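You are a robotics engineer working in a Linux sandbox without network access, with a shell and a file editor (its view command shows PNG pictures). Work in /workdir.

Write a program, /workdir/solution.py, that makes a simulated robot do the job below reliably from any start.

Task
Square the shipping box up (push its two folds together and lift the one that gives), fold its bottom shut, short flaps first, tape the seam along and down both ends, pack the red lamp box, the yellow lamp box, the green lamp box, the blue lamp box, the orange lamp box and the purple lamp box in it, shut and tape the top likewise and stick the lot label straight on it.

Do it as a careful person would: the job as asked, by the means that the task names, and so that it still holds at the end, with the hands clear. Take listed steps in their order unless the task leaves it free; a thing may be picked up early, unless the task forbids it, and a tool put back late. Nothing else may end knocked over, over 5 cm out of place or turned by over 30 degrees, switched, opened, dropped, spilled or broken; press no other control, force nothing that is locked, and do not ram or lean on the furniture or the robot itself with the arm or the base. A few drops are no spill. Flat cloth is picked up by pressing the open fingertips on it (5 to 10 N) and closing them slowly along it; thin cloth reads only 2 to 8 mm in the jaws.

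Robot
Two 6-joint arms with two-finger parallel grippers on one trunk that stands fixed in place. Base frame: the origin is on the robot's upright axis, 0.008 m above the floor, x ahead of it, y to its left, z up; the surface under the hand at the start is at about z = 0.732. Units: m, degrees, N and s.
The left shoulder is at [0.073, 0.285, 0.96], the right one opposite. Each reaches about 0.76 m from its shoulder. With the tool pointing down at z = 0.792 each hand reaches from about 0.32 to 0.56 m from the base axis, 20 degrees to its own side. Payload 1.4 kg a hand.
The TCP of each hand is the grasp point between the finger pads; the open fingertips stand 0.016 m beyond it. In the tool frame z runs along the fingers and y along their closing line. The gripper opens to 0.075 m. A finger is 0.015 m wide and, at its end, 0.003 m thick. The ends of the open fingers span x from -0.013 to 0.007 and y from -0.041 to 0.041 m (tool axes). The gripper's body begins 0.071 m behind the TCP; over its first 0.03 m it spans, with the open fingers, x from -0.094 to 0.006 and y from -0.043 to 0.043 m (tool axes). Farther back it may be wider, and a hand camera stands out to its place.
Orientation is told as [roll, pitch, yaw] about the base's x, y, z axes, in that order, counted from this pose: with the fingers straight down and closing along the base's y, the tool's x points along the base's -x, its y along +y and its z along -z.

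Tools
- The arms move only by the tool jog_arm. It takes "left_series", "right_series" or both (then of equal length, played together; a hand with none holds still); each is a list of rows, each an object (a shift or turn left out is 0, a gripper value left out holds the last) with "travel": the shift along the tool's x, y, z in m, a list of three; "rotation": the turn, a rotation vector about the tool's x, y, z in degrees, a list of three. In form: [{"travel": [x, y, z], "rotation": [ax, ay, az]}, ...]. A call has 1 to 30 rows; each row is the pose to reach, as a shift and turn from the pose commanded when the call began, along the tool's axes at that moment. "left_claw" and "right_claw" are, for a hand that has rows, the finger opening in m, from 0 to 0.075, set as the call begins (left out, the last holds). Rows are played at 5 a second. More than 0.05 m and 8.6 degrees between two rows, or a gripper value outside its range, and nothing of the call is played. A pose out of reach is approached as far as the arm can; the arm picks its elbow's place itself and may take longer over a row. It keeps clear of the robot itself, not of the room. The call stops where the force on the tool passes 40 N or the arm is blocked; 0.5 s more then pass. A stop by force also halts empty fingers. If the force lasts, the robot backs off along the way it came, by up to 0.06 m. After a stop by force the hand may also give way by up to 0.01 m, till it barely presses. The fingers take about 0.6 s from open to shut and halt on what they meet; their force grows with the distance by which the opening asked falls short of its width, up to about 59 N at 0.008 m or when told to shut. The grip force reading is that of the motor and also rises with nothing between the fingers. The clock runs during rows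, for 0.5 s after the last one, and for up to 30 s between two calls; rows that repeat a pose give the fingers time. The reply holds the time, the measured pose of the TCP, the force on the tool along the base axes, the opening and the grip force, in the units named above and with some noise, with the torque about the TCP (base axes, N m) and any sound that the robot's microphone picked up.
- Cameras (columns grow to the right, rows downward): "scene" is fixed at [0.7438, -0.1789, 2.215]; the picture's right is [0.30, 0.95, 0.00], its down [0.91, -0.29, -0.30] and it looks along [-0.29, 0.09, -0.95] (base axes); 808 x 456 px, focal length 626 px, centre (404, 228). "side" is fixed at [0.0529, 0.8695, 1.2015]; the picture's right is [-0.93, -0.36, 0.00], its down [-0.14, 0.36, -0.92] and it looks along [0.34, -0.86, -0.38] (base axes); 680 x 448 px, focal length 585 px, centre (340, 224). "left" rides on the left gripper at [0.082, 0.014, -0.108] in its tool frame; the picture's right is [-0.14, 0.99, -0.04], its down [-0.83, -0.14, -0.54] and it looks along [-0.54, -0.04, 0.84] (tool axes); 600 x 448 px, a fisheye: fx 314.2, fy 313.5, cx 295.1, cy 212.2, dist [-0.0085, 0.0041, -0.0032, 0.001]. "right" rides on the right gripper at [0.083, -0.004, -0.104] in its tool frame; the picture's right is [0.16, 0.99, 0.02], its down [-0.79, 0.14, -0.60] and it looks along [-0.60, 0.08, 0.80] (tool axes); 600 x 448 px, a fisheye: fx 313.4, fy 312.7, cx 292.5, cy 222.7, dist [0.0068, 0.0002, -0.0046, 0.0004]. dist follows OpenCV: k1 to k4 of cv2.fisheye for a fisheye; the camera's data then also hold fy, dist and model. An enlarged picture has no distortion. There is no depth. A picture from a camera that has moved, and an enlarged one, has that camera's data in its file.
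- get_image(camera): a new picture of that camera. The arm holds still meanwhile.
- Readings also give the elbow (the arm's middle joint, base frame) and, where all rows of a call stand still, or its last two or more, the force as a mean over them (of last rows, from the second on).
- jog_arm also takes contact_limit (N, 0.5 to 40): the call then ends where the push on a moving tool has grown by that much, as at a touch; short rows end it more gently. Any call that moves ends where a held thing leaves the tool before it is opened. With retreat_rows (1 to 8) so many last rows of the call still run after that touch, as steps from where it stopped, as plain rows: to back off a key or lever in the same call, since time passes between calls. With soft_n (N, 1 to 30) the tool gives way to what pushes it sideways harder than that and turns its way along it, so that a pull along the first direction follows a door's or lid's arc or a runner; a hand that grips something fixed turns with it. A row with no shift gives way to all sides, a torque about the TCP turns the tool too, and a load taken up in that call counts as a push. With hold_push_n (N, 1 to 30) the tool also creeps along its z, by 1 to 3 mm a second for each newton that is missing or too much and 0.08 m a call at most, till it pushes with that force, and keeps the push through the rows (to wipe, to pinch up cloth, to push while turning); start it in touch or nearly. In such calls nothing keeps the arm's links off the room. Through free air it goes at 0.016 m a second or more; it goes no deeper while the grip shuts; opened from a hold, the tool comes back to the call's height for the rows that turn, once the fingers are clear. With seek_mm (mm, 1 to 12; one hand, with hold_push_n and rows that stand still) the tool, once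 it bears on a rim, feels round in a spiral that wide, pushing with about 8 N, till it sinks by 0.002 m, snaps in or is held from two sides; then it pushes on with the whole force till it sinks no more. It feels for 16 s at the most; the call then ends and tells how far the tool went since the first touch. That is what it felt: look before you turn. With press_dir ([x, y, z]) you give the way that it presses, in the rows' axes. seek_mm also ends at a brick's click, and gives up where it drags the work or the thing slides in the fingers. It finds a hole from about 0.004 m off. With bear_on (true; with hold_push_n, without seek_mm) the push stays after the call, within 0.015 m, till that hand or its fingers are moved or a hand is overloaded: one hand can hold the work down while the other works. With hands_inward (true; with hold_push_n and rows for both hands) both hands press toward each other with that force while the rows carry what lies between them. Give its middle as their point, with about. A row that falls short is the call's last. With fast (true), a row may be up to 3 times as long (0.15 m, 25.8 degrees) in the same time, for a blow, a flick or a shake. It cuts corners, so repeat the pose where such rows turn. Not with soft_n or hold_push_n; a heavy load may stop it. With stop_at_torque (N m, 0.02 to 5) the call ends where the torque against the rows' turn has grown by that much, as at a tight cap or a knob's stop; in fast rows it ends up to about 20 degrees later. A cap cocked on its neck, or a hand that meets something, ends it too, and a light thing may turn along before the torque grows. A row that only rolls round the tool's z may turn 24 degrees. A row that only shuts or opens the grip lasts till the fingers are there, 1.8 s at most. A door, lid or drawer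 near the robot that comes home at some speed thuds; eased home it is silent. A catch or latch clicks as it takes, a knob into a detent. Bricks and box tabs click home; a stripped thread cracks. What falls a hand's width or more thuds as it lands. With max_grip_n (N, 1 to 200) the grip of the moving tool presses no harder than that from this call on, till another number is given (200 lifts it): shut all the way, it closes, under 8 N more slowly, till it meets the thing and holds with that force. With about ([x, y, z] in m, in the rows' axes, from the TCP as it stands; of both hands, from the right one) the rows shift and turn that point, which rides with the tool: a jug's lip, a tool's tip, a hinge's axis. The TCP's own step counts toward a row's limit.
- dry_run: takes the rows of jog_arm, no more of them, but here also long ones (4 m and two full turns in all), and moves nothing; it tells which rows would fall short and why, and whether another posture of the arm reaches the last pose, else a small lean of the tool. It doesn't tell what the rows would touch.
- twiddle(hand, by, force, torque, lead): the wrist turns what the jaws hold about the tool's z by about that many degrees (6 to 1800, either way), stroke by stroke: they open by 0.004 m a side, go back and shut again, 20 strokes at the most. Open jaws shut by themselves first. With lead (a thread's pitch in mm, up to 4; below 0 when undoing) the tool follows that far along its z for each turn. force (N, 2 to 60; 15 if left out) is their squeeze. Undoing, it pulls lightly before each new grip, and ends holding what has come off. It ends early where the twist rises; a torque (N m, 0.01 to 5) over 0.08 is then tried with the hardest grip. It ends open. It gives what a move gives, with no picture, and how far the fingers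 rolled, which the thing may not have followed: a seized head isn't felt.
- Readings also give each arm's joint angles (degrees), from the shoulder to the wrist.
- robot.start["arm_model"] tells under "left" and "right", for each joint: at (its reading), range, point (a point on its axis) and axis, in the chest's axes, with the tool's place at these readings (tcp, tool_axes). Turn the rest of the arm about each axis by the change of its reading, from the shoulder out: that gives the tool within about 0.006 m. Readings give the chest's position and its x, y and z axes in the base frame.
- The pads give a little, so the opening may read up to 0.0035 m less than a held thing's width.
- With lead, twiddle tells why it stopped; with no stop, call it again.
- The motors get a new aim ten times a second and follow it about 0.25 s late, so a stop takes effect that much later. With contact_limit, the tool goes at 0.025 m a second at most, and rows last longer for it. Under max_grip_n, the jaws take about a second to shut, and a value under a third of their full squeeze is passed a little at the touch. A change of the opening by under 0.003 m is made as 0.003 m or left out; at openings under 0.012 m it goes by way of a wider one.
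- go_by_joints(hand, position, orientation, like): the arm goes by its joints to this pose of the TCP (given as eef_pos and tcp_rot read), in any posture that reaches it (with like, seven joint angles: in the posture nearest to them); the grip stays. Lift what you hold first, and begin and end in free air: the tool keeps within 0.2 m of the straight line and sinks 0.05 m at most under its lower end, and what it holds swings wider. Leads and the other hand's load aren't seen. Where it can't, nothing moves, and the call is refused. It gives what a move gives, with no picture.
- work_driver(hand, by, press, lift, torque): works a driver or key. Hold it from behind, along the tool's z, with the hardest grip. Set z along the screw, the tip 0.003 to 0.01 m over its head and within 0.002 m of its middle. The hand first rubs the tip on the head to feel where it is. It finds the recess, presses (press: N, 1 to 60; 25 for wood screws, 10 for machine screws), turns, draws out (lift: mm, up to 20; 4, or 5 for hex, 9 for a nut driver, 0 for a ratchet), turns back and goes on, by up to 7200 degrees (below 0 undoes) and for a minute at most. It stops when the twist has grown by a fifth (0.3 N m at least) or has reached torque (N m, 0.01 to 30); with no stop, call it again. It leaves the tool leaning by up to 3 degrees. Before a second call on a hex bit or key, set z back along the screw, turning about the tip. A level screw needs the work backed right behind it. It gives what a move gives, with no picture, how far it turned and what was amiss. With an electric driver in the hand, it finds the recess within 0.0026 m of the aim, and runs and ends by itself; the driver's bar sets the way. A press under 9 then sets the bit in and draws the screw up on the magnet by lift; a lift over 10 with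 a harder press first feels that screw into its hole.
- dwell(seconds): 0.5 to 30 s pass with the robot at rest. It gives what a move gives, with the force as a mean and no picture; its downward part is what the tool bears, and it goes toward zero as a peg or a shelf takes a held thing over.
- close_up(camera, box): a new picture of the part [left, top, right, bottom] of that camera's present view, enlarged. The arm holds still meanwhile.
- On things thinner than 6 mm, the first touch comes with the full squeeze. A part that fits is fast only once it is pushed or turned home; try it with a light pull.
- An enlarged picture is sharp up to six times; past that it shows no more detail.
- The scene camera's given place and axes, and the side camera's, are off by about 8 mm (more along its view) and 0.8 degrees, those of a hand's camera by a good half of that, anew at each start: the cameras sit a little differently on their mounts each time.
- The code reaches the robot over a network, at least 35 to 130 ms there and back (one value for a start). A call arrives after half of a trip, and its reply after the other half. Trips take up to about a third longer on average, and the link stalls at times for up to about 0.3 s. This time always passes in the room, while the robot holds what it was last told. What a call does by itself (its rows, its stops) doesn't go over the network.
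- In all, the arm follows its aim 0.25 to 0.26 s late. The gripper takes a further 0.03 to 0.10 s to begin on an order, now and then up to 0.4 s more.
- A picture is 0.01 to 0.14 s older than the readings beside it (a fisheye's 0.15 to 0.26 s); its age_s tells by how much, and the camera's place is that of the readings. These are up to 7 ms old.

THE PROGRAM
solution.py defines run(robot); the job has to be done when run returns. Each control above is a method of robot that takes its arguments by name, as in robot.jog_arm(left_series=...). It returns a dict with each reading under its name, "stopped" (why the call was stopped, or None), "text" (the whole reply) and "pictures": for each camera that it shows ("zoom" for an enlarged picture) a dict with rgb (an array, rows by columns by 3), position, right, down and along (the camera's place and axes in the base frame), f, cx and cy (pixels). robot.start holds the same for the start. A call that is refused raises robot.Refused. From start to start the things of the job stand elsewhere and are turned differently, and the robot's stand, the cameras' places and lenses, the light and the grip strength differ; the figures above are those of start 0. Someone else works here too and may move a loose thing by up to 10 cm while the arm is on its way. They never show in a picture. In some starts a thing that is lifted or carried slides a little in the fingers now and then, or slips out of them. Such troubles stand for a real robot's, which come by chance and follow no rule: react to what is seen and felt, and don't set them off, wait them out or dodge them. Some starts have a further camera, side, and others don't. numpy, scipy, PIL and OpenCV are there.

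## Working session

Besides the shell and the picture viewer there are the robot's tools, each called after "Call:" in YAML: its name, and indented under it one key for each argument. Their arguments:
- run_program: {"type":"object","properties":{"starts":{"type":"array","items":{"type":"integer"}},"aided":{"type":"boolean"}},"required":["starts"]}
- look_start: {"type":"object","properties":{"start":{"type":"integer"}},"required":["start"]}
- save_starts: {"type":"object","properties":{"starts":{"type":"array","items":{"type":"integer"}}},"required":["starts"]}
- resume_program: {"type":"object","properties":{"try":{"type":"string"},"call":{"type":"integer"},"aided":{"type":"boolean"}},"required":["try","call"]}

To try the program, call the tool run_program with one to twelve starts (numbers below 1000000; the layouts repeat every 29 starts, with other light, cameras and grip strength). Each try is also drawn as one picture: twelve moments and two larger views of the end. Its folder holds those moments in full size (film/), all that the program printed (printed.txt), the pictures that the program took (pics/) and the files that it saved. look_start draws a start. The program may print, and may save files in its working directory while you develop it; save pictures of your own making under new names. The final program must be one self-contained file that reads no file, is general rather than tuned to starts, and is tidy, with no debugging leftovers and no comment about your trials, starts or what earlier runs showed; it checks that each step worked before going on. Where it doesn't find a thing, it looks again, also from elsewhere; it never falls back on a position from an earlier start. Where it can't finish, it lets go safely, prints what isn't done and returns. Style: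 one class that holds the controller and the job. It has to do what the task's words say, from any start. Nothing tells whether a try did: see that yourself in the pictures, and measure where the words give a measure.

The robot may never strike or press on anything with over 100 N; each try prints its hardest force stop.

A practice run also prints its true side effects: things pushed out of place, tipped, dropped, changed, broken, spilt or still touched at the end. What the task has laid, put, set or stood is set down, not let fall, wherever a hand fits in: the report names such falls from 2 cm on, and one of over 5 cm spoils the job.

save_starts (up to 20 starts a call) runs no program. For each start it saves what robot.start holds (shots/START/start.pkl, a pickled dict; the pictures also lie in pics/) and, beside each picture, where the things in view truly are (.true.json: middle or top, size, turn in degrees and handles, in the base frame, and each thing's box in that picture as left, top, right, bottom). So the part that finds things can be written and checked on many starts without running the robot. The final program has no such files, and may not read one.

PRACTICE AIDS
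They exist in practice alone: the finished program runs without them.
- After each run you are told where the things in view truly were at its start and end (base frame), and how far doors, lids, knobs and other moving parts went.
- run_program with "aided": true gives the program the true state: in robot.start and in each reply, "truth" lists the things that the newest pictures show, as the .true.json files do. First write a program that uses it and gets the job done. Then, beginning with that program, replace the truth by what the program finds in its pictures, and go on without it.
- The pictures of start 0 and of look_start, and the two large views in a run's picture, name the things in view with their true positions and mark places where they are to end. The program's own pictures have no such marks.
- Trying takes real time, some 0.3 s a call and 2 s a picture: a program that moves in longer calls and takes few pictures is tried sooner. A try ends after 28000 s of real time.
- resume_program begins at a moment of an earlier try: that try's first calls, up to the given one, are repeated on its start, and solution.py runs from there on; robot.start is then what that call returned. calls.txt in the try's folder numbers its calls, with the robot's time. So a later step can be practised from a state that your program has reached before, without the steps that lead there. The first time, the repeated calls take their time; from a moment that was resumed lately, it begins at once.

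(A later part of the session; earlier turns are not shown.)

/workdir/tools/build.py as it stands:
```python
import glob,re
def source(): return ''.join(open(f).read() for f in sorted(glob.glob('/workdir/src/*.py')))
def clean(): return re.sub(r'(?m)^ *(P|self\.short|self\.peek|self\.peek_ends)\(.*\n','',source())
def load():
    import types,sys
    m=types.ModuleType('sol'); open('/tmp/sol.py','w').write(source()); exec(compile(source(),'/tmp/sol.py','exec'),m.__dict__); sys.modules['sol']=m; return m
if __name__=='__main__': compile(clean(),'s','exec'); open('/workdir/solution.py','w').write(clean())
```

View /workdir/runs/153_start283/film.png

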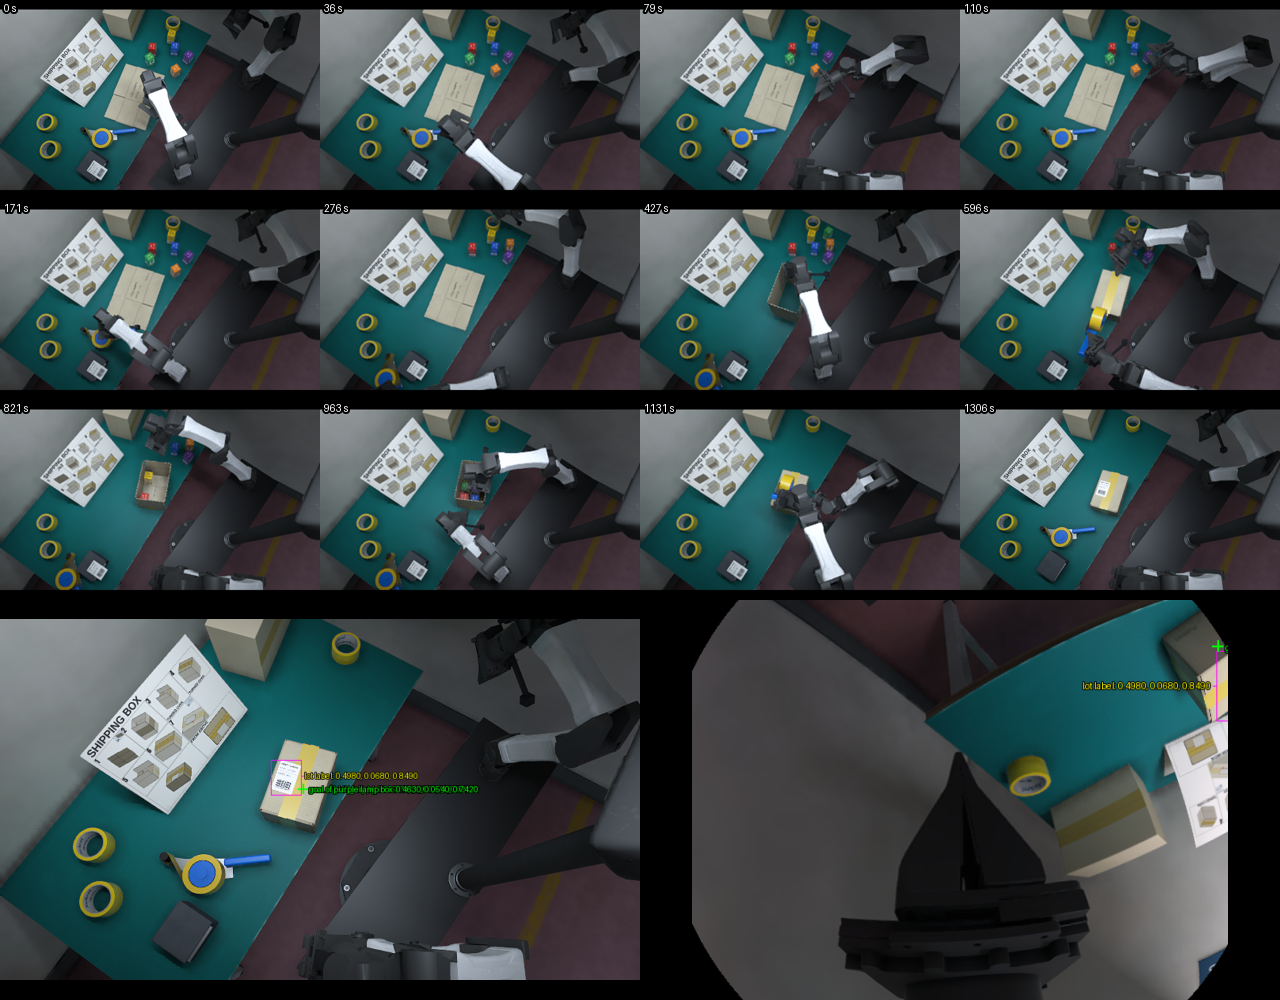

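```bash
cd /workdir; ./py tools/build.py; ./py /tmp/lint.py; wc solution.py; sed -n 1,480p solution.py
```

```text
unused fn __init__
146 20
['            trial = goal._replace(R=spin(angle * axis) @ goal.R)', '                moved = shape(guess + trial * spreads)', '    def crack_open(self, place, gape):', '        gave = self.crack_open(place, gape)', '            print(f"Stopped, as {trouble}. Not done: {\', \'.join(what for what, *_ in steps)}.")']
  2248  14654 125971 solution.py
"""Erects, packs, tapes and labels a shipping box with two soft arms.

Units are m, degrees and N. A hand's pose is that of the point between its fingertips.
The box's axes are u (along the seam, to the robot's right), a (across it, away from
the robot) and up.
"""
import itertools
import re
from collections import namedtuple
from contextlib import suppress
from functools import partial
from types import SimpleNamespace

import cv2
import numpy as np
from scipy.optimize import differential_evolution, least_squares
from scipy.spatial.distance import cdist
from scipy.spatial.transform import Rotation

Aim = namedtuple("Aim", "p R force moment")
Block = namedtuple("Block", "centre R half")
Flap = namedtuple("Flap", "crease outward along slope skew")

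X, Y, Z = np.eye(3)
ZERO = np.zeros(3)
HANDS = ("left", "right")
OTHER = {"left": "right", "right": "left"}
SIDE = {"left": 1, "right": -1}

# The robot.
JOINTS = [0, 1, 3, 4, 5, 6]
STIFFNESS = np.array([80, 80, 80, 10, 10, 10])  # N m per radian
SAG = np.array([[0, 0.26, 0, 0, 0, 0], [0, 0.15, 0.15, 0, 0, 0], [0, 0.04, 0.04, 0.4, 0, 0]])  # under each level link
DOWN = np.diag([-1.0, 1.0, -1.0])
TIP = 0.016
OPEN = 0.075
FINGER_TAPER = 13
BENT_ELBOW = 24
BLOCKED = 0.011  # a hand that stays this far above its aim stands on something
MAP_CORNER, MAP_CELL = np.array([0, -1]), 0.005

# The things.
LENGTH, WIDTH, HEIGHT, FLAP, BOARD = 0.22, 0.15, 0.111, 0.075, 0.004
ON_FLAPS, ON_BOTTOM = 0.1875, 0.115  # the height of its rim
RIGHT_FLAP, LEFT_FLAP = (Flap(np.array([0.112 * side, 0, -BOARD]), side * X, Y, 25, 32) for side in (1, -1))
BACK_FLAP, FRONT_FLAP = Flap(np.array([-0.068, 0.077, 0]), Y, X, 20, 55), Flap(np.array([-0.068, -0.077, 0]), -Y, X, 25, 55)
FOLDS = np.array([[-LENGTH / 2 - 0.001, 0], [LENGTH / 2 + WIDTH + 0.002, 0]])
SQUARING = np.array([0.42, 0.07, -88])  # where the two hands have the most room on the flat carton
LAMP_SIDE, LAMP_HEIGHT, LAMP_WEIGHT = 0.046, 0.085, 0.4
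HUES = {"red": (-15, 15), "yellow": (39, 67), "green": (113, 147), "blue": (208, 238), "orange": (15, 39), "purple": (238, 290)}
SLOTS = [(along, across) for across in (0.046, -0.018) for along in (-0.068, 0.068, 0)]
LABEL, FEEDER = np.array([0.06, 0.09, 0]), np.array([0.12, 0.118, 0.075])
PAPER = np.array([1.08, 1.14, 1.3])  # its colour against that of the card
GUN_HALF, GUN_WEIGHT, GUN_CENTRE = 0.029, 4.7, np.array([0.05, 0.01, 0])
HANDLE = Block(np.array([-0.064, 0, 0]), np.eye(3), np.array([0.064, 0.011, 0.016]))
HUB, ROLLER = np.array([0.059, 0.029, 0]), np.array([0.166, -0.037, 0])


def vec(*values):
    return np.array(values, float)


def unit(v):
    return v / np.linalg.norm(v, axis=-1, keepdims=True)


def mix(angle, first, second):
    """The direction that lies angle degrees from first toward second."""
    return np.cos(np.radians(angle)) * first + np.sin(np.radians(angle)) * second


def spin(rotation_vector):
    return Rotation.from_rotvec(np.array(rotation_vector, float), degrees=True).as_matrix()


def unspin(R):
    return Rotation.from_matrix(R).as_rotvec(degrees=True)


def frame(z, y):
    """Axes with this z and a y as near to the given one as can be."""
    z = unit(z)
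    y = unit(y - z * (y @ z))
    return np.stack([np.cross(y, z), y, z], 1)


def wrap(angle, period=360):
    return (angle + period / 2) % period - period / 2


def heading(v):
    return np.degrees(np.arctan2(v[1], v[0]))


def angle_about(first, second, axis):
    return np.degrees(np.arctan2(np.cross(first, second) @ axis, first @ second))


def aim(p, R, force=ZERO, at=None):
    """A pose of a hand, with the force that it exerts at its tip or at another point."""
    return Aim(p, R, force, ZERO if at is None else np.cross(at - p, force))


def shifted(goal, by):
    """An aim that lies by this much from another, without its force."""
    return aim(goal.p + by, goal.R)


def alike(first, second, distance=0.015, angle=12):
    return np.linalg.norm(first.p - second.p) < distance and np.linalg.norm(unspin(first.R @ second.R.T)) < angle


def title(name):
    return name + " lamp box" * (name in HUES)


def corners(block):
    signs = np.array(list(itertools.product((-1, 1), repeat=3)))
    return block.centre + signs * block.half @ block.R.T


def rod(start, end, radius):
    """Balls (x, y, z, radius) that fill a rod."""
    count = int(np.ceil(np.linalg.norm(np.subtract(end, start)) / max(0.012, radius))) + 1
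    return np.c_[np.linspace(start, end, count), np.full(count, radius)]


def wire(blocks):
    """Small balls along the edges of blocks."""
    balls = []
    for block in blocks:
        ticks = [np.linspace(-1, 1, int(half / 0.012) + 2) if half > 0.003 else [0] for half in block.half]
        points = np.array([point for point in itertools.product(*ticks)
                           if sum(abs(t) == 1 or len(line) == 1 for t, line in zip(point, ticks)) > 1])
        balls.append(np.c_[block.centre + points * block.half @ block.R.T, np.full(len(points), 0.002)])
    return np.vstack(balls)


def block_gap(balls, block):
    """The least distance from a block of each set of balls."""
    over = np.abs(block.R.T @ balls.reshape(-1, 4).T[:3] - (block.centre @ block.R)[:, None]) - block.half[:, None]
    distances = np.linalg.norm(np.maximum(over, 0), axis=0) + np.minimum(over.max(0), 0)
    return (distances.reshape(balls.shape[:-1]) - balls[..., 3]).min(-1)


def ball_gap(balls, others):
    """The least distance from the other balls of each set of balls."""
    distances = cdist(others[:, :3], balls.reshape(-1, 4)[:, :3])
    distances -= others[:, 3:]
    return (distances.min(0).reshape(balls.shape[:-1]) - balls[..., 3]).min(-1)


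class BoxPacker:
    """The controller and the job."""

    def __init__(self, robot):
        self.robot = robot
        self.reply = robot.start
        self.random = np.random.default_rng(0)
        self.arms = {hand: self.read_arm(hand) for hand in HANDS}
        for hand, arm in self.arms.items():
            model = robot.start["arm_model"][hand]
            axes = np.array(model["tool_axes"]).T
            tip = np.add(model["tcp"], robot.start["chest position"]) + TIP * axes[:, 2]
            arm.zero = arm.sign * (self.joints_for(hand, tip, axes)[0] - np.array(model["at"])[JOINTS])
            self.take_measured_as_commanded(hand)
        self.lenses = dict(robot.start["pictures"])
        self.camera_errors = {camera: np.zeros(6) for camera in self.lenses}
        self.mounts = {camera: self.mount_of(camera, picture) for camera, picture in self.lenses.items()}
        self.card = {}
        self.heard = []
        self.table = 0.74
        self.clutter = []
        self.inland = None
        self.places = {}
        self.home = None
        self.fallen = ()
        self.fold_heights = itertools.cycle((0.01, 0.0115, 0.0085, 0.0105, 0.013))
        self.firmness = 1
        self.rim = ON_FLAPS
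        self.flaps = 0, 0, 0, 0
        self.obstacles = {
            "robot": [Block(vec(0.02, 0, 0.84), np.eye(3), vec(0.135, 0.455, 0.035)),
                      Block(vec(-0.05, 0, 1.3), np.eye(3), vec(0.074, 0.074, 0.45))],
            "room": [Block(vec(0.8, 0, 0.42), np.eye(3), vec(0.6, 1, 0.42)),
                     Block(vec(1.1, 0, 0.5), np.eye(3), vec(0.5, 1, 0.5)),
                     Block(vec(0, -1.12, 1), np.eye(3), vec(2, 0.5, 1))]}

    # ------------------------------------------------------------------ the arms' geometry

    def read_arm(self, hand):
        """Link lengths and joint ranges from the robot's own model of an arm."""
        model = self.robot.start["arm_model"][hand]
        chest = np.array(self.robot.start["chest position"])
        points, axes = np.array(model["point"])[JOINTS] + chest, unit(np.array(model["axis"])[JOINTS])
        tool = np.array(model["tool_axes"]).T
        wrist = points[5] + axes[5] * ((points[4] - points[5]) @ axes[5])
        links = np.diff([*points[1:4], wrist], axis=0)
        low, high = np.array(model["range"], float)[JOINTS].T
        low[2] = BENT_ELBOW
        return SimpleNamespace(
            base=vec(*points[0, :2], points[1, 2]), shoulder=np.linalg.norm((points[1] - points[0])[:2]),
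            links=np.linalg.norm(np.cross(links, axes[1]), axis=1),
            wrist=tool.T @ (wrist - chest - model["tcp"]) - TIP * Z, low=low + 1.5, high=high - 1.5,
            sign=np.sign([axes[0, 2], 1, 1, 1, axes[4] @ np.cross(axes[1], links[2]), axes[5] @ tool[:, 2]]),
            zero=np.zeros(6), offsets=np.zeros(6), shift=ZERO, claw=OPEN, load=None)

    def chain(self, hand, q):
        """Joint points, joint axes, tip and tool axes at the joint angles q (one posture or many)."""
        arm = self.arms[hand]
        g = np.moveaxis(arm.zero + arm.sign * q, -1, 0)[..., None]
        out, across = mix(g[0], X, Y), mix(g[0], Y, -X)
        points = [arm.base + 0 * out, arm.base + arm.shoulder * out]
        for length, pitch in zip(arm.links, np.cumsum(g[1:4], axis=0)):
            along = mix(pitch, out, -Z)
            points.append(points[-1] + length * along)
        fifth = np.cross(across, along)
        z = mix(g[4], along, np.cross(fifth, along))
        x = mix(g[5], fifth, np.cross(z, fifth))
        R = np.stack([x, np.cross(z, x), z], -1)
        axes = np.stack([Z + 0 * out, across, across, across, fifth, z], -2) * arm.sign[:, None]
        return np.stack(points + points[-1:], -2), axes, points[-1] - R @ arm.wrist, R

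    def joints_for(self, hand, p, R):
        """The joint angles at which a pose is read, and the room left to the joints' ends."""
        arm = self.arms[hand]
        wrist = p + R @ arm.wrist - arm.base
        azimuth = heading(wrist)
        out, across, z = mix(azimuth, X, Y), mix(azimuth, Y, -X), R[:, 2]
        along = unit(z - across * (z @ across))
        fifth = np.cross(across, along)
        upper, fore, last = arm.links
        reach = wrist - last * along - arm.shoulder * out
        span = np.linalg.norm(reach)
        rise = heading((reach @ out, reach[2]))
        first, second = (np.degrees(np.arccos(np.clip((a * a + span * span - b * b) / (2 * a * span), -1, 1)))
                         for a, b in ((upper, fore), (fore, upper)))
        pitches = np.diff([0, -rise - first, second - rise, heading((along @ out, -along[2]))])
        g = vec(azimuth, *pitches, angle_about(along, z, fifth), angle_about(fifth, R[:, 0], z))
        middle = (arm.low + arm.high) / 2
        q = middle + wrap(arm.sign * (g - arm.zero) - middle)
        return q, min((q - arm.low).min(), (arm.high - q).min()) + 500 * min(0, upper + fore - span)

    def errors(self, hand, q):
        """How far the joints truly stand from their readings: by their zero errors and by sagging."""
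        arm = self.arms[hand]
        pitches = np.cumsum((arm.zero + arm.sign * q)[..., 1:4], -1)
        return arm.offsets + np.cos(np.radians(pitches)) @ SAG

    def posture(self, hand, pose):
        """Like joints_for, for a pose that the hand is truly to take."""
        arm = self.arms[hand]
        q, room = self.joints_for(hand, pose[0] - arm.shift, pose[1])
        beyond = room - min((q - arm.low).min(), (arm.high - q).min())
        q = q - self.errors(hand, q)
        return q, min((q - arm.low).min(), (arm.high - q).min()) + beyond

    def pose_at(self, hand, q):
        """Where the hand truly is when its joints read q."""
        arm = self.arms[hand]
        p, R = self.chain(hand, q + self.errors(hand, q))[2:]
        return aim(p + arm.shift, R)

    def read_pose(self, hand):
        R = Rotation.from_euler("xyz", self.reply[hand + "_tcp_rot"], degrees=True).as_matrix() @ DOWN
        return self.reply[hand + "_eef_pos"] + TIP * R[:, 2], R

    def joints(self, hand):
        return self.joints_for(hand, *self.read_pose(hand))[0]

    def pose(self, hand):
        return self.pose_at(hand, self.joints(hand))

    def above_aim(self, hand):
        return self.pose(hand).p[2] - self.arms[hand].goal.p[2]

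    def opening(self, hand):
        return self.reply[hand + "_gripper_width"]

    def give(self, hand, q, goal):
        """How far the soft joints give under the aim's force and the hand's load."""
        points, axes, p, R = self.chain(hand, q + self.arms[hand].offsets)
        moments = np.cross(p - points, goal.force) + goal.moment
        load = self.arms[hand].load
        if load:
            moments += np.cross(p + R @ load.centre - points, load.weight * Z)
        return np.degrees((axes * moments).sum(1) / STIFFNESS)

    def command(self, hand, goal):
        """The joint command for an aim. Out of reach, the tool leans to keep its working point in place."""
        arm = self.arms[hand]
        q, _ = self.posture(hand, goal)
        give = self.give(hand, q, goal)
        low, high = np.maximum(arm.low, arm.low - give), np.minimum(arm.high, arm.high - give)
        if (q < low).any() or (q > high).any():
            def miss(trial):
                p, R = self.pose_at(hand, trial)[:2]
                point = arm.load.point if arm.load else ZERO
                return np.r_[1000 * (p - goal.p + (R - goal.R) @ point), 0.25 * unspin(R @ goal.R.T)]
            q = least_squares(miss, np.clip(q, low + 0.1, high - 0.1), bounds=(low, high), max_nfev=25).x
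        return np.clip(q + self.give(hand, q, goal), arm.low, arm.high)

    def room(self, hand, goal):
        """The degrees left to the joints' ends at an aim."""
        arm = self.arms[hand]
        q, room = self.posture(hand, goal)
        q = q + self.give(hand, q, goal)
        return min(room, (q - arm.low).min(), (arm.high - q).min())

    def leaned(self, hand, goal, axis, angles):
        """The aim with the tool turned about an axis by the first of these angles that leaves the joints room."""
        best, most = goal, -np.inf
        for angle in angles:
            trial = goal._replace(R=spin(angle * axis) @ goal.R)
            room = self.room(hand, trial)
            if room > most:
                best, most = trial, room
            if room > 9:
                break
        return best

    def balls(self, hand, q, claw=None, loaded=True):
        """Balls that fill an arm, its hand and what that holds (one posture or many)."""
        arm = self.arms[hand]
        half = (arm.claw if claw is None else claw) / 2
        parts = [rod((-0.044, 0, -0.186), (-0.044, 0, -0.116), 0.031), [(0.088, 0, -0.129, 0.022)],
                 rod((-0.02, 0, -0.141), (0.07, 0, -0.131), 0.008)]
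        parts += [rod((x, -0.033, -0.096), (x, 0.033, -0.096), 0.011) for x in (-0.004, -0.044, -0.084)]
        for side in (-1, 1):
            outline = vec((0.003, half + 0.02, -0.082), (0.003, half + 0.0015, -0.002),
                          (-0.006, half + 0.0015, -0.002), (-0.048, half + 0.008, -0.053),
                          (-0.092, half + 0.012, -0.075), (0.003, half + 0.02, -0.082)) * (1, side, 1)
            parts += [rod(start, end, 0.0025)[1:] for start, end in zip(outline, outline[1:])]
        parts = np.vstack(parts + ([arm.load.balls] if arm.load and loaded else []))
        points, axes, p, R = self.chain(hand, q + arm.offsets)
        shoulder, elbow, forearm, wrist = (points[..., i, :] for i in range(1, 5))
        crook = elbow + 0.074 * mix(43, unit(forearm - elbow), np.cross(unit(forearm - elbow), axes[..., 1, :]))
        motor = wrist + 0.068 * np.cross(unit(wrist - forearm), axes[..., 1, :])
        links = np.concatenate([[shoulder - 0.05 * Z], np.linspace(shoulder, elbow, 7), np.linspace(crook, forearm, 7),
                                np.linspace(wrist, motor, 3)])
        centres = np.concatenate([np.moveaxis(links, 0, -2), p[..., None, :] + parts[:, :3] @ np.swapaxes(R, -1, -2)], -2)
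        radii = np.r_[[0.045] * 8, 0.064, [0.039] * 6, [0.028] * 3, parts[:, 3]]
        return np.concatenate([centres + arm.shift, np.broadcast_to(radii, centres.shape[:-1])[..., None]], -1)

    @staticmethod
    def on_map(field, points):
        cells = np.clip(np.round((points[..., :2] - MAP_CORNER) / MAP_CELL).astype(int), 0, np.array(field.shape) - 1)
        return field[cells[..., 0], cells[..., 1]]

    def gaps(self, balls, ignore=()):
        """How far sets of balls keep from each obstacle."""
        gaps = [block_gap(balls, block) for name, blocks in self.obstacles.items() if name not in ignore
                for block in blocks]
        for field, height in self.clutter:
            above = np.maximum(balls[..., 2] - self.table - height, 0)
            gaps.append((np.hypot(self.on_map(field, balls), above) - balls[..., 3]).min(-1))
        return gaps

    def gap(self, balls, ignore=()):
        return np.min(self.gaps(balls, ignore), 0)

    def clearances(self, hand, q, ignore=(), claw=None, touch=()):
        """How far postures keep from each obstacle, from the arm itself and from the space that the other arm needs.

        The fingers and what they hold may touch the obstacles named in touch.
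        """
        balls = self.balls(hand, q, claw)
        apart = np.linalg.norm(balls[..., :8, None, :3] - balls[..., None, 18::2, :3], axis=-1)
        gaps = [*self.gaps(balls[..., 2:, :], (*ignore, *touch)),
                (apart - balls[..., :8, 3:] - balls[..., None, 18::2, 3]).min((-1, -2))]
        body = balls[..., balls.reshape(-1, *balls.shape[-2:])[0, :, 3] > 0.005, :]
        gaps += [block_gap(body, block) for name in touch for block in self.obstacles[name]]
        if "arm" not in ignore:
            gaps.append(ball_gap(balls, self.balls(OTHER[hand], self.arms[OTHER[hand]].commanded)) - 0.02)
        return np.array(gaps)

    def clearance(self, hand, q, *options):
        return self.clearances(hand, q, *options).min(0)

    def ease(self, hand, aims, ignore=(), claw=None, touch=("table",)):
        """How well a hand can take these aims: 1 with room to spare, below 0 where it can't."""
        room = min(self.room(hand, goal) for goal in aims)
        if room < -15:
            return room / 5
        gap = self.clearance(hand, np.array([self.posture(hand, goal)[0] for goal in aims]), ignore, claw, touch).min()
        return min(1, room / 8) / 2 + min(1, gap / 0.015) / 2 + min(0, room / 8, gap / 0.008)

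    def ease_of_both(self, steps, ignore):
        return min(self.ease(hand, [aims[hand] for aims in steps], ("arm", *ignore), 0) for hand in HANDS)

    # ------------------------------------------------------------------ moving

    def call(self, tool, **arguments):
        reply = getattr(self.robot, tool)(**arguments)
        if "left_eef_pos" in reply:
            self.reply = reply
        self.heard += str(reply.get("heard", "")).replace(",", " ").split()
        return reply

    @staticmethod
    def expect(condition, trouble):
        if not condition:
            raise RuntimeError(trouble)

    @staticmethod
    def insist(attempt, trouble, times=3):
        """Repeats an attempt till it gives a result."""
        for _ in range(times):
            result = attempt()
            if result:
                return result
        raise RuntimeError(trouble)

    def take_measured_as_commanded(self, hand):
        arm, q = self.arms[hand], self.joints(hand)
        arm.goal, arm.in_step = self.pose(hand), False
        arm.commanded = q + self.bears(hand) * self.give(hand, q, arm.goal)

    def play(self, rows, claws=None, jolts=0, pace=1, **options):
        """Plays joint commands, as many for one hand as for the other. After so many stops by force, it still goes on."""
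        rows = {hand: np.vstack([self.arms[hand].commanded, q]) for hand, q in rows.items()}
        pieces = 1
        for hand, q in rows.items():
            p, R = self.chain(hand, np.linspace(q[:-1], q[1:], 11))[2:]
            shifts = np.linalg.norm(np.diff(p, axis=0), axis=2)
            turns = np.degrees(np.linalg.norm(np.diff(R, axis=0), axis=(2, 3))) / np.sqrt(2)
            pieces = np.maximum(pieces, np.ceil(10 / pace * np.maximum(shifts / 0.045, turns / 8).max(0)))
            self.arms[hand].claw = (claws or {}).get(hand, self.arms[hand].claw)
        rows = {hand: np.vstack([q[0], *(np.linspace(a, b, int(n) + 1)[1:] for a, b, n in zip(q, q[1:], pieces))])
                for hand, q in rows.items()}
        count = int(pieces.sum())
        for done in range(0, count, 30):
            arguments = {hand + "_claw": float(claw) for hand, claw in (claws or {}).items()}
            lags = {hand: arm.commanded - self.joints(hand) for hand, arm in self.arms.items()}
            for hand, q in rows.items():
                p, R = self.chain(hand, q[done:done + 31])[2:]
                travels = (p - TIP * R[:, :, 2] - p[0]) @ R[0] + TIP * Z
                arguments[hand + "_series"] = [{"travel": travel.tolist(), "rotation": turn.tolist()}
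                                               for travel, turn in zip(travels[1:], unspin(R[0].T @ R[1:]))]
                self.arms[hand].commanded = q[done:done + 31][-1]
            reply = self.call("jog_arm", **arguments, **options)
            stopped = reply["stopped"]
            if stopped:
                row = min(int(stopped.split()[3]) if stopped.split()[3].isdigit() else 30, count - done)
                self.recover({hand: q[done + max(0, row - 2)] for hand, q in rows.items()}, lags)
                self.check_loads()
                jolts -= "held thing" not in stopped
                self.expect(jolts >= 0, "a move was cut short: " + stopped)
                return self.play({hand: q[done + row:] for hand, q in rows.items()}, claws, jolts, pace, **options)
            self.check_loads()
            if "out of reach" in reply["text"]:
                self.fall_short(rows, max(map(float, re.findall(r"short by ([\d.]+) m", reply["text"])), default=1))

    def fall_short(self, hands, by):
        """After rows that the robot couldn't follow, the hands go on if little is missing."""
        for hand in hands:
            self.arms[hand].in_step = False
        if by > 0.015:
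            self.call("dwell", seconds=0.8)
            for hand in hands:
                self.take_measured_as_commanded(hand)
            raise RuntimeError("a pose was out of reach")

    def recover(self, reached, lags):
        """A stop makes both arms aim at where they then are, so that they sag and cease to press. This takes that into account."""
        self.call("dwell", seconds=0.8)
        for hand, arm in self.arms.items():
            arm.in_step = False
            if hand in reached:
                arm.commanded = reached[hand] - lags[hand]
                if not self.bears(hand):
                    self.take_measured_as_commanded(hand)
            elif not any(self.fall_in_step(hand) for _ in range(2)):
                self.take_measured_as_commanded(hand)

    def bears(self, hand):
        return bool(self.arms[hand].load) and self.opening(hand) > 0.014

    def check_loads(self):
        for hand, arm in self.arms.items():
```

```bash
cd /workdir; sed -n 481,900p solution.py
```

```text
            if arm.load and arm.load.weight and not self.bears(hand):
                self.fallen, arm.load = (hand, arm.load.name), None
                raise InterruptedError(f"a thing has slipped out of the {hand} hand")

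    def between(self, ways, step, turn, starts=None):
        """Aims at most a step and a turn apart, on straight lines through each hand's aims."""
        last = dict(starts or {hand: self.arms[hand].goal for hand in ways})
        rows = {hand: [] for hand in ways}
        for goals in zip(*ways.values()):
            turns = [unspin(goal.R @ last[hand].R.T) for hand, goal in zip(ways, goals)]
            count = max(max(np.linalg.norm(goal.p - last[hand].p) / step, np.linalg.norm(by) / turn)
                        for hand, goal, by in zip(ways, goals, turns))
            for hand, goal, by in zip(ways, goals, turns):
                start, last[hand] = last[hand], goal
                for share in np.linspace(0, 1, max(1, int(np.ceil(count - 1e-6))) + 1)[1:]:
                    blend = Aim(*(a + share * (b - a) for a, b in zip(start, goal)))
                    rows[hand].append(blend._replace(R=spin(share * by) @ start.R))
        return rows

    def move(self, ways, step=0.015, turn=6, claws=None):
        """Moves one hand or both on straight lines through lists of aims."""
        rows = self.between(ways, step, turn)
        self.play({hand: [self.command(hand, row) for row in rows[hand]] for hand in ways}, claws, 2)
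        for hand, way in ways.items():
            self.arms[hand].goal = way[-1]

    def move_both(self, steps, step=0.01, turn=4):
        self.move({hand: [aims[hand] for aims in steps] for hand in HANDS}, step, turn)

    def grip(self, hand, claw, force=200):
        goal = self.arms[hand].goal
        self.play({hand: [self.command(hand, goal)] * 3}, {hand: claw}, 2, max_grip_n=force)
        self.arms[hand].goal = goal

    def route(self, hand, start, end, margin=0.02):
        """Postures that lead clear of everything from start to end. Near these, the way may be as tight as they are."""
        arm = self.arms[hand]
        ends = np.array([start, end])
        tips, gaps = self.pose_at(hand, ends).p, self.clearances(hand, ends)
        slack = np.minimum(margin, np.maximum(gaps.min(0), np.minimum(gaps, 0.008))[:, None] - 0.002)
        ahead = min(0.08, 0.8 * self.outreach(hand, ends).min())

        def free(a, b):
            q = np.linspace(a, b, int(np.abs(b - a).max() / 3) + 3)
            away = np.linalg.norm(self.pose_at(hand, q).p[:, None] - tips, axis=2)
            needed = np.minimum(max(margin, 0.008), (slack + 7.5 * margin * away).min(-1))
            return self.outreach(hand, q).min() >= ahead and (self.clearances(hand, q) >= needed).all()

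        def raised(which, lift, share):
            up = share * (tips[:, 2].max() + lift - tips[which, 2])
            return np.clip(self.posture(hand, shifted(self.pose_at(hand, ends[which]), up * Z))[0], arm.low, arm.high)

        if free(start, end):
            return [end]
        for lift in (0.05, 0.1, 0.16):
            way = [start, raised(0, lift, 0.4), raised(0, lift, 1), raised(1, lift, 1), raised(1, lift, 0.4), end]
            if all(map(free, way, way[1:])):
                return way[1:]
        for spread in (15, 30, 45):
            vias = start + self.random.random((300, 1)) * (end - start) + self.random.normal(0, spread, (300, 6))
            vias = np.clip(vias, arm.low + 3, arm.high - 3)
            vias = vias[(self.clearance(hand, vias) > margin) & (self.outreach(hand, vias) > 0.09)]
            from_start, to_end = [], []
            for via in sorted(vias, key=lambda q: np.linalg.norm((ends - q) * (1, 1, 1, 1, 1, 0.3), axis=1).sum())[:40]:
                leaves, arrives = free(start, via), free(via, end)
                if leaves and arrives:
                    return [via, end]
                from_start += [via] * int(leaves)
                to_end += [via] * int(arrives)
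            for first, second in itertools.product(from_start[:5], to_end[:5]):
                if free(first, second):
                    return [first, second, end]
        if margin > 0.002:
            return self.route(hand, start, end, margin / 2)
        raise RuntimeError(f"the {hand} arm finds no clear way")

    def outreach(self, hand, q):
        """How far the wrist lies ahead of the arm's upright axis. Near that axis, a pose doesn't tell the posture."""
        points, axes = self.chain(hand, q)[:2]
        return ((points[..., 4, :] - self.arms[hand].base) * np.cross(axes[..., 1, :], Z)).sum(-1)

    def travel(self, hand, goal, claw=None):
        """Takes a hand through free air to an aim, slowly if it bears something."""
        arm = self.arms[hand]
        self.fall_in_step(hand)
        arm.claw = arm.claw if claw is None else claw
        end = self.command(hand, goal)
        sag = self.give(hand, end, goal)
        way = self.route(hand, self.joints(hand), end - sag)
        way = [np.clip(q + self.give(hand, q, goal), arm.low, arm.high) for q in way[:-1]] + [end]
        self.play({hand: way}, None if claw is None else {hand: claw}, pace=0.4 if self.bears(hand) else 1)
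        arm.goal = goal
        self.fall_in_step(hand)

    def fall_in_step(self, hand):
        """Rows count from the pose last commanded: after a stop, this makes that pose known again. It tells whether it did."""
        arm = self.arms[hand]
        if not arm.in_step:
            q = np.clip(arm.commanded, arm.low, arm.high)
            p, R = self.chain(hand, q)[2:]
            with suppress(self.robot.Refused):
                reply = self.call("go_by_joints", hand=hand, position=(p - TIP * R[:, 2]).tolist(),
                                  orientation=Rotation.from_matrix(R @ DOWN).as_euler("xyz", degrees=True).tolist(),
                                  like=np.insert(q, 2, 0).tolist())
                arm.commanded, arm.in_step = q, not reply["stopped"]
        return arm.in_step

    def stand_back(self, hand, points=None):
        """Folds an arm away to where it hides the least of the table, or of these points, from the scene camera."""
        if points is None:
            points = self.patch(vec(0.5, 0, self.table), 0.22, 0.55, 0.055).reshape(-1, 3)
        eye = self.camera_pose("scene")[0]
        rays = unit(np.asarray(points) - eye)
        q = np.array([(SIDE[hand] * swing, lift, bend, nod, 90, 0) for swing in range(-30, 121, 15)
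                      for lift, bend, nod in ((-25, 110, 75), (-40, 112, 72), (-55, 108, 78))], float)
        gaps = self.clearance(hand, q)
        q = q[gaps >= min(0.025, gaps.max())]
        balls = self.balls(hand, q)
        misses = np.linalg.norm(np.cross(balls[:, :, None, :3] - eye, rays), axis=-1) - balls[:, :, 3:]
        hidden = (misses.min(1) < 0.02).mean(1)
        far = np.abs(q - self.joints(hand)).max(1)
        near = self.pose_at(hand, q).p[:, 1] * SIDE[hand] < 0.25
        self.travel(hand, self.pose_at(hand, q[np.argmin(hidden + 0.05 * near + far / 5000)]))

    # ------------------------------------------------------------------ seeing

    def mount_of(self, camera, picture):
        """A camera's given place and axes: in the base frame, or in that of the hand that it rides on."""
        p = np.array(picture["position"], float)
        R = Rotation.from_matrix(np.stack([picture[key] for key in ("right", "down", "along")], 1)).as_matrix()
        if camera in HANDS:
            tip, axes = self.read_pose(camera)
            return axes.T @ (p - tip), axes.T @ R
        return p, R

    def camera_pose(self, camera, q=None):
        """A camera's true place and axes; that of a hand's camera when the joints read q."""
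        (p, R), error = self.mounts[camera], self.camera_errors[camera]
        p, R = p + R @ error[:3], R @ spin(error[3:])
        if camera in HANDS:
            hand = self.pose_at(camera, q)
            return hand.p + hand.R @ p, hand.R @ R
        return p, R

    def view_of(self, camera, picture):
        return SimpleNamespace(
            camera=camera, watched=camera, rgb=np.ascontiguousarray(picture["rgb"]), q=self.joints(camera) if camera in HANDS else None,
            focal=vec(picture["f"], picture.get("fy", picture["f"])), centre=vec(picture["cx"], picture["cy"]),
            fisheye=picture["dist"] if picture.get("model") == "fisheye" else None,
            postures=[(hand, self.joints(hand), self.opening(hand)) for hand in HANDS])

    def project(self, view, points):
        p, R = self.camera_pose(view.camera, view.q)
        seen = (points - p) @ R
        flat, depth = seen[..., :2], seen[..., 2:]
        if view.fisheye is None:
            return view.centre + view.focal * flat / np.maximum(depth, 0.01)
        radius = np.linalg.norm(flat, axis=-1, keepdims=True) + 1e-12
        angle = np.arctan2(radius, depth)
        return view.centre + view.focal * flat / radius * angle * np.polyval([*view.fisheye[::-1], 1], angle ** 2)

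    def look(self, camera, points=None):
        """A new picture; with points, one that is enlarged round them."""
        if camera in HANDS:
            self.call("dwell", seconds=0.5)
        if points is None:
            return self.view_of(camera, self.call("get_image", camera=camera)["pictures"][camera])
        whole = self.view_of(camera, self.lenses[camera])
        size = vec(*whole.rgb.shape[1::-1])
        pixels = self.project(whole, np.asarray(points))
        half = size / 2 * np.clip((np.ptp(pixels, axis=0) / size).max(), 1 / 5, 0.9)
        middle = np.clip((pixels.min(0) + pixels.max(0)) / 2, half, size - half)
        box = [int(edge) for edge in (*(middle - half), *(middle + half))]
        return self.view_of(camera, self.call("close_up", camera=camera, box=box)["pictures"]["zoom"])

    @staticmethod
    def sample(image, pixels):
        maps = np.float32(pixels).reshape(-1, pixels.shape[-2], 2)
        values = cv2.remap(image, maps, None, cv2.INTER_LINEAR)
        return values.reshape(pixels.shape[:-1] + image.shape[2:])

    @staticmethod
    def smooth(view):
        return cv2.GaussianBlur(np.float32(view.rgb), (0, 0), 1.0)

    @staticmethod
    def tint(rgb):
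        """A colour without its brightness."""
        return (rgb + 1) / (rgb + 1).sum(-1, keepdims=True)

    def likeness(self, view, colour, tolerance, darkest=0.3):
        """A picture that is 1 where the view has this colour in any light and -1 where it hasn't."""
        rgb = self.smooth(view)
        off = np.linalg.norm(self.tint(rgb) - self.tint(colour), axis=-1) / tolerance
        bright = rgb.sum(-1) / colour.sum() / darkest
        return np.float32(np.clip(3 * np.minimum(1 - off, bright - 1), -1, 1))

    def hues(self, view):
        """A view's hue, saturation and value, and the table's hue in it."""
        hue, saturation, value = np.moveaxis(cv2.cvtColor(self.smooth(view) / 255, cv2.COLOR_RGB2HSV), -1, 0)
        table = np.median(np.r_[185, hue[(hue > 150) & (hue < 214) & (saturation > 0.55) & (value > 0.2)]])
        return hue, saturation, value, table

    def hue_likeness(self, view, name, palest=0.33):
        """Like likeness, for one of the strong colours. Where another of them shows, it is 0."""
        hue, saturation, value, table = self.hues(view)
        strong = np.min([(saturation - palest) / 0.05, (value - 0.13) / 0.03, np.abs(hue - table) / 2 - 3.5], 0)
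        fits = {other: np.clip(np.minimum(strong, (high - low) / 6 - np.abs(wrap(hue - (low + high) / 2)) / 3), -1, 1)
                for other, (low, high) in HUES.items()}
        return np.float32(np.maximum(fits.pop(name), np.minimum(np.max(list(fits.values()), 0), 0)))

    def only_hue(self, view, name):
        return np.where(self.hue_likeness(view, name) > 0, np.float32(1), np.float32(-1))

    def shaded_card(self, view):
        """Like likeness, for card that may be taped, or stand in the shade and take on the table's colour."""
        red, green, blue = np.moveaxis(np.log((self.smooth(view) + 1) / self.card[view.camera]), -1, 0)
        margins = (0.41 - np.abs(red - green + 0.19)) / 0.05, (0.43 - np.abs(blue - green + 0.32)) / 0.025
        return np.float32(np.clip(np.minimum(*margins), -1, 1))

    def scale(self, view, point):
        """How many pixels a metre makes near a point."""
        return view.focal[0] / np.linalg.norm(point - self.camera_pose(view.camera, view.q)[0])

    def paper(self, view, point):
        """Like likeness, for a label near a point, with its print left out. In strong light it shows all but white."""
        glare = np.clip((self.smooth(view) - np.float32([200, 225, 238])).min(-1) / 6, -1, 1)
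        likeness = np.maximum(glare, self.likeness(view, self.card[view.camera] * PAPER, 0.03, 0.45))
        return cv2.morphologyEx(likeness, cv2.MORPH_CLOSE, np.ones((2 * int(0.007 * self.scale(view, point)) + 1,) * 2))

    def small_patches(self, view, likeness, point):
        """A likeness without the patches that are far too large to be a small thing near a point."""
        _, patches, bounds, _ = cv2.connectedComponentsWithStats(np.uint8(likeness * self.unhidden(view) > 0))
        large = np.hypot(*bounds[:, 2:4].T) > 0.28 * self.scale(view, point)
        return np.where(large[patches], -np.abs(likeness), likeness)

    def unhidden(self, view):
        """A picture that is 0 where an arm, or a load that isn't being watched, may be in the way and 1 elsewhere."""
        mask = np.ones(view.rgb.shape[:2], np.float32)
        eye, axes = self.camera_pose(view.camera, view.q)
        balls = np.vstack([self.balls(hand, q, claw, loaded=False) for hand, q, claw in view.postures])
        balls = balls[(balls[:, :3] - eye) @ axes[:, 2] > 0.07]
        radii = (balls[:, 3] + 0.006) * view.focal[0] / np.linalg.norm(balls[:, :3] - eye, axis=1)
        for pixel, radius in zip(np.clip(self.project(view, balls[:, :3]), -9999, 9999), radii):
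            cv2.circle(mask, (int(pixel[0]), int(pixel[1])), int(radius), 0, -1)
        for hand, q, _ in view.postures:
            load, pose = self.arms[hand].load, self.pose_at(hand, q)
            if load and load.weight and hand != view.watched:
                cv2.fillConvexPoly(mask, cv2.convexHull(np.int32(self.project(view, pose.p + load.balls[:, :3] @ pose.R.T))), 0)
        return mask

    def outline(self, view, solids, spacing=5):
        """The silhouette of convex solids: its mask, and points on its edge with their outward normals.

        The points are given as weights on the solids' corners, so that they move with these.
        """
        eye = self.camera_pose(view.camera, view.q)[0]
        points = np.vstack(solids)
        mask = np.zeros(view.rgb.shape[:2], np.uint8)
        pick, first, weights, normals = np.eye(len(points)), 0, [], []
        for solid in solids:
            seen = (solid - eye) @ frame(solid.mean(0) - eye, vec(0.6, 0.8, 0.1))
            ring = first + cv2.convexHull(np.float32(seen[:, :2] / seen[:, 2:]), returnPoints=False)[:, 0]
            first += len(solid)
            pixels, rim = self.project(view, points[ring]), []
            lengths = np.linalg.norm(np.roll(pixels, -1, 0) - pixels, axis=1)
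            for a, b, length in zip(ring, np.roll(ring, -1), lengths):
                line = np.linspace(pick[a], pick[b], min(int(length / spacing), 40) + 2)
                rim.append(self.project(view, line @ points))
                weights.append(line[1:-1])
                normals.append(unit(rim[-1][2:] - rim[-1][:-2])[:, ::-1] * (1, -1))
            cv2.fillPoly(mask, [np.int32(np.clip(np.vstack(rim), -9999, 9999) * 16)], 1, shift=4)
        cv2.fillPoly(mask, cv2.findContours(mask, cv2.RETR_EXTERNAL, cv2.CHAIN_APPROX_SIMPLE)[0], 1)
        weights, normals = np.vstack(weights), np.vstack(normals)
        pixels = self.project(view, weights @ points)
        beyond = self.sample(mask, pixels[:, None] + normals[:, None] * vec(2, 4, 7)[:, None])
        keep = ~beyond.any(1) & ((pixels > 6) & (pixels < vec(*mask.shape[::-1]) - 7)).all(1)
        return mask, weights[keep], normals[keep]

    def edges(self, view, likeness, solids, reach):
        """Where the picture shows the edge of a silhouette, sought up to reach pixels to both sides."""
        _, weights, normals = self.outline(view, solids)
        found = SimpleNamespace(view=view, weights=weights, normals=normals, pixels=normals, sought=0)
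        if not len(weights):
            return found
        pixels = self.project(view, weights @ np.vstack(solids))
        width = 4 + reach // 4
        offsets = np.arange(-reach - width, reach + width + 1)
        lines = pixels[:, None] + normals[:, None] * offsets[:, None]
        visible = self.sample(self.unhidden(view), lines) > 0.99
        sums = np.cumsum(self.sample(likeness, lines) * visible, 1)
        steps = (2 * sums[:, width:-width] - sums[:, :-2 * width] - sums[:, 2 * width:]) / width
        best = np.argmax(steps - 0.3 * np.abs(offsets[width:-width]) / reach, 1)
        rows = np.arange(len(best))
        slopes = np.linalg.norm(np.gradient(self.sample(self.smooth(view), lines), axis=1), axis=2)
        near = best[:, None] + width + np.arange(-3, 5)
        slopes = slopes[rows[:, None], near] ** 3 + 1e-9
        pixels = pixels + normals * ((slopes * offsets[near]).sum(1) / slopes.sum(1))[:, None]
        good = steps[rows, best] > 1.15
        found.weights, found.normals, found.pixels = weights[good], normals[good], pixels[good]
        found.sought = visible[:, reach:-reach].all(1).sum()
        return found

    def misfit(self, edges, solids):
        """How many pixels the solids' silhouette lies off the edges found."""
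        return ((self.project(edges.view, edges.weights @ np.vstack(solids)) - edges.pixels) * edges.normals).sum(1)

    def fit(self, views, likenesses, shape, guess, spreads, reaches=(16, 8, 4)):
        """The numbers at which shape(numbers) best fits the views, and the share of its edge that is met."""
        guess, spreads = np.array(guess, float), np.array(spreads, float)
        steps = np.zeros(len(guess))
        for reach in reaches:
            solids = shape(guess + steps * spreads)
            found = [self.edges(view, likeness, solids, reach) for view, likeness in zip(views, likenesses)]

            def misses(trial):
                moved = shape(guess + trial * spreads)
                off = np.concatenate([self.misfit(edges, moved) for edges in found]) * 4 / reach
                return np.r_[0.6 * np.sign(off) * np.sqrt(np.log1p(off ** 2)), trial]
            steps = least_squares(misses, steps, max_nfev=15, ftol=1e-4).x
        solids = shape(guess + steps * spreads)
        met = sum((np.abs(self.misfit(edges, solids)) < 2.5).sum() for edges in found)
        return guess + steps * spreads, met / max(20, sum(edges.sought for edges in found))

    def search(self, view, likeness, shape, guess, reach, yaws, depth=0):
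        """The place within reach of the guess and the yaw at which shape(x, y, yaw, ...) best covers its colour.

        Sides that reach depth below the shape may have any colour: they only tip the balance.
        """
        likeness = likeness * self.unhidden(view)
        eye = self.camera_pose(view.camera, view.q)[0]
        finds = []
        for yaw in yaws:
            solids = shape(vec(*guess[:2], yaw, *guess[3:]))
            points = np.vstack(solids)
            middle, extent = (points.min(0) + points.max(0)) / 2, np.ptp(points, axis=0)
            cell = max(0.0015, extent.max() / 70)
            span, extra = int((0.75 * np.linalg.norm(extent) + depth / 2) / cell), int(reach / cell) + 1
            ticks = np.arange(-span - extra, span + extra + 1) * cell
            grid = middle + ticks[:, None, None] * X + ticks[None, :, None] * Y
            inside, body = np.zeros((2, 2 * span + 1, 2 * span + 1), np.float32)
            for solid in solids:
                for mask, points in ((inside, solid), (body, np.vstack([solid, solid - depth * Z]))):
                    cast = eye + (points - eye) * ((middle[2] - eye[2]) / (points[:, 2:] - eye[2]))
                    cv2.fillConvexPoly(mask, cv2.convexHull(np.int32(np.round((cast - middle)[:, 1::-1] / cell + span))), 1)
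            template = inside + body - cv2.dilate(body, np.ones((7, 7)))
            level = self.sample(likeness, self.project(view, grid)) / np.abs(template).sum()
            scores = ranks = cv2.matchTemplate(level, template, cv2.TM_CCORR)
            if depth:
                ranks = scores + cv2.matchTemplate(np.maximum(level, 0), 0.5 * (body - inside), cv2.TM_CCORR)
            best = np.unravel_index(ranks.argmax(), ranks.shape)
            finds.append((ranks[best], vec(*(guess[:2] + (np.array(best) - extra) * cell), yaw, *guess[3:]), scores[best]))
        return max(finds, key=lambda find: find[0])[1:]

    @staticmethod
    def patch(centre, half_x, half_y, cell=0.005):
        """A level grid of points round a centre."""
        xs, ys = np.arange(-half_x, half_x + 1e-9, cell), np.arange(-half_y, half_y + 1e-9, cell)
        return centre + xs[:, None, None] * X + ys[None, :, None] * Y

    # ------------------------------------------------------------------ the things' shapes

    @staticmethod
    def carton(centre, R, corner=90, upper=(0, 0, 0, 0), lower=(0, 0, 0, 0)):
        """The carton's panels. R holds u, a and the tube's axis; flaps count front, right, back, left."""
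        u, a, axis = R.T
        slant = mix(corner, u, a)
        blocks = []
        for side, along, over in zip(range(4), (u, slant, -u, -slant), (-slant, u, slant, -u)):
            length, apart = (WIDTH, LENGTH) if side % 2 else (LENGTH, WIDTH)
            height = HEIGHT - 2 * BOARD * (side % 2)
            outward = np.cross(along, axis)
            middle = centre + apart / 2 * over + BOARD / 2 * outward
            blocks.append(Block(middle, frame(axis, outward), vec(length, BOARD, height) / 2))
            for end, angle in ((axis, upper[side]), (-axis, lower[side])):
                flap = mix(angle, end, -outward)
                blocks.append(Block(middle + height / 2 * end + FLAP / 2 * flap, frame(flap, np.cross(flap, along)),
                                    vec(length - 0.006, BOARD, FLAP) / 2))
        return blocks

    def lying_carton(self, x, y, yaw, corner=2):
        """The carton on its front wall, whose middle is at x, y."""
        u = mix(yaw, X, Y)
        centre = vec(x, y, self.table + BOARD) + WIDTH / 2 * mix(corner, u, Z)
        return self.carton(centre, np.stack([u, Z, np.cross(u, Z)], 1), corner)

    def flat_faces(self, place):
        """The faces of the flat carton that the light falls on, with their rounded edges."""
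        blocks = [block._replace(half=block.half + (0.0012, 0, 0.0017)) for block in self.lying_carton(*place)]
        return ([corners(block._replace(half=block.half - 0.012 * X)) for block in blocks[:6]]
                + [corners(block)[[2, 3, 6, 7]] for block in blocks[6:]])

    def lying_gun(self, place):
        """The front end of the handle and the gun's axes: x along the handle, z along the roll's axle."""
        return vec(*place[:2], self.table + GUN_HALF), spin(place[2] * Z)

    @staticmethod
    def gun_faces(p, R):
        """The gun's blue parts: the handle and the face of the hub."""
        hub = HUB + 0.025 * Z + 0.0365 * mix(np.arange(0, 360, 15)[:, None], X, Y)
        handle = [corners(HANDLE._replace(half=HANDLE.half - 0.004 * (1 - axis))) for axis in (X, Y, Z)]
        return [p + np.vstack(handle) @ R.T, p + hub @ R.T]

    @staticmethod
    def gun_blocks(p, R):
        parts = [HANDLE, Block(vec(0.138, -0.008, 0), spin(-35 * Z), vec(0.055, 0.022, GUN_HALF)),
                 Block(HUB, np.eye(3), vec(0.055, 0.04, GUN_HALF)), Block(HUB, np.eye(3), vec(0.04, 0.055, GUN_HALF))]
        return [Block(p + R @ part.centre, R @ part.R, part.half) for part in parts]

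    def lamp_block(self, place):
        """A lamp box that stands, or that is tipped over by 90 degrees."""
        x, y, yaw, side, height, tipped = place
        return Block(vec(x, y, self.table + (side if tipped else height) / 2), spin(yaw * Z) @ spin(tipped * Y),
                     vec(side, side, height) / 2)

    def label_block(self, place):
        return Block(vec(*place[:2], self.table + place[3]), spin(place[2] * Z), LABEL / 2)

    def feeder_block(self, place):
        R = spin(place[2] * Z)
```

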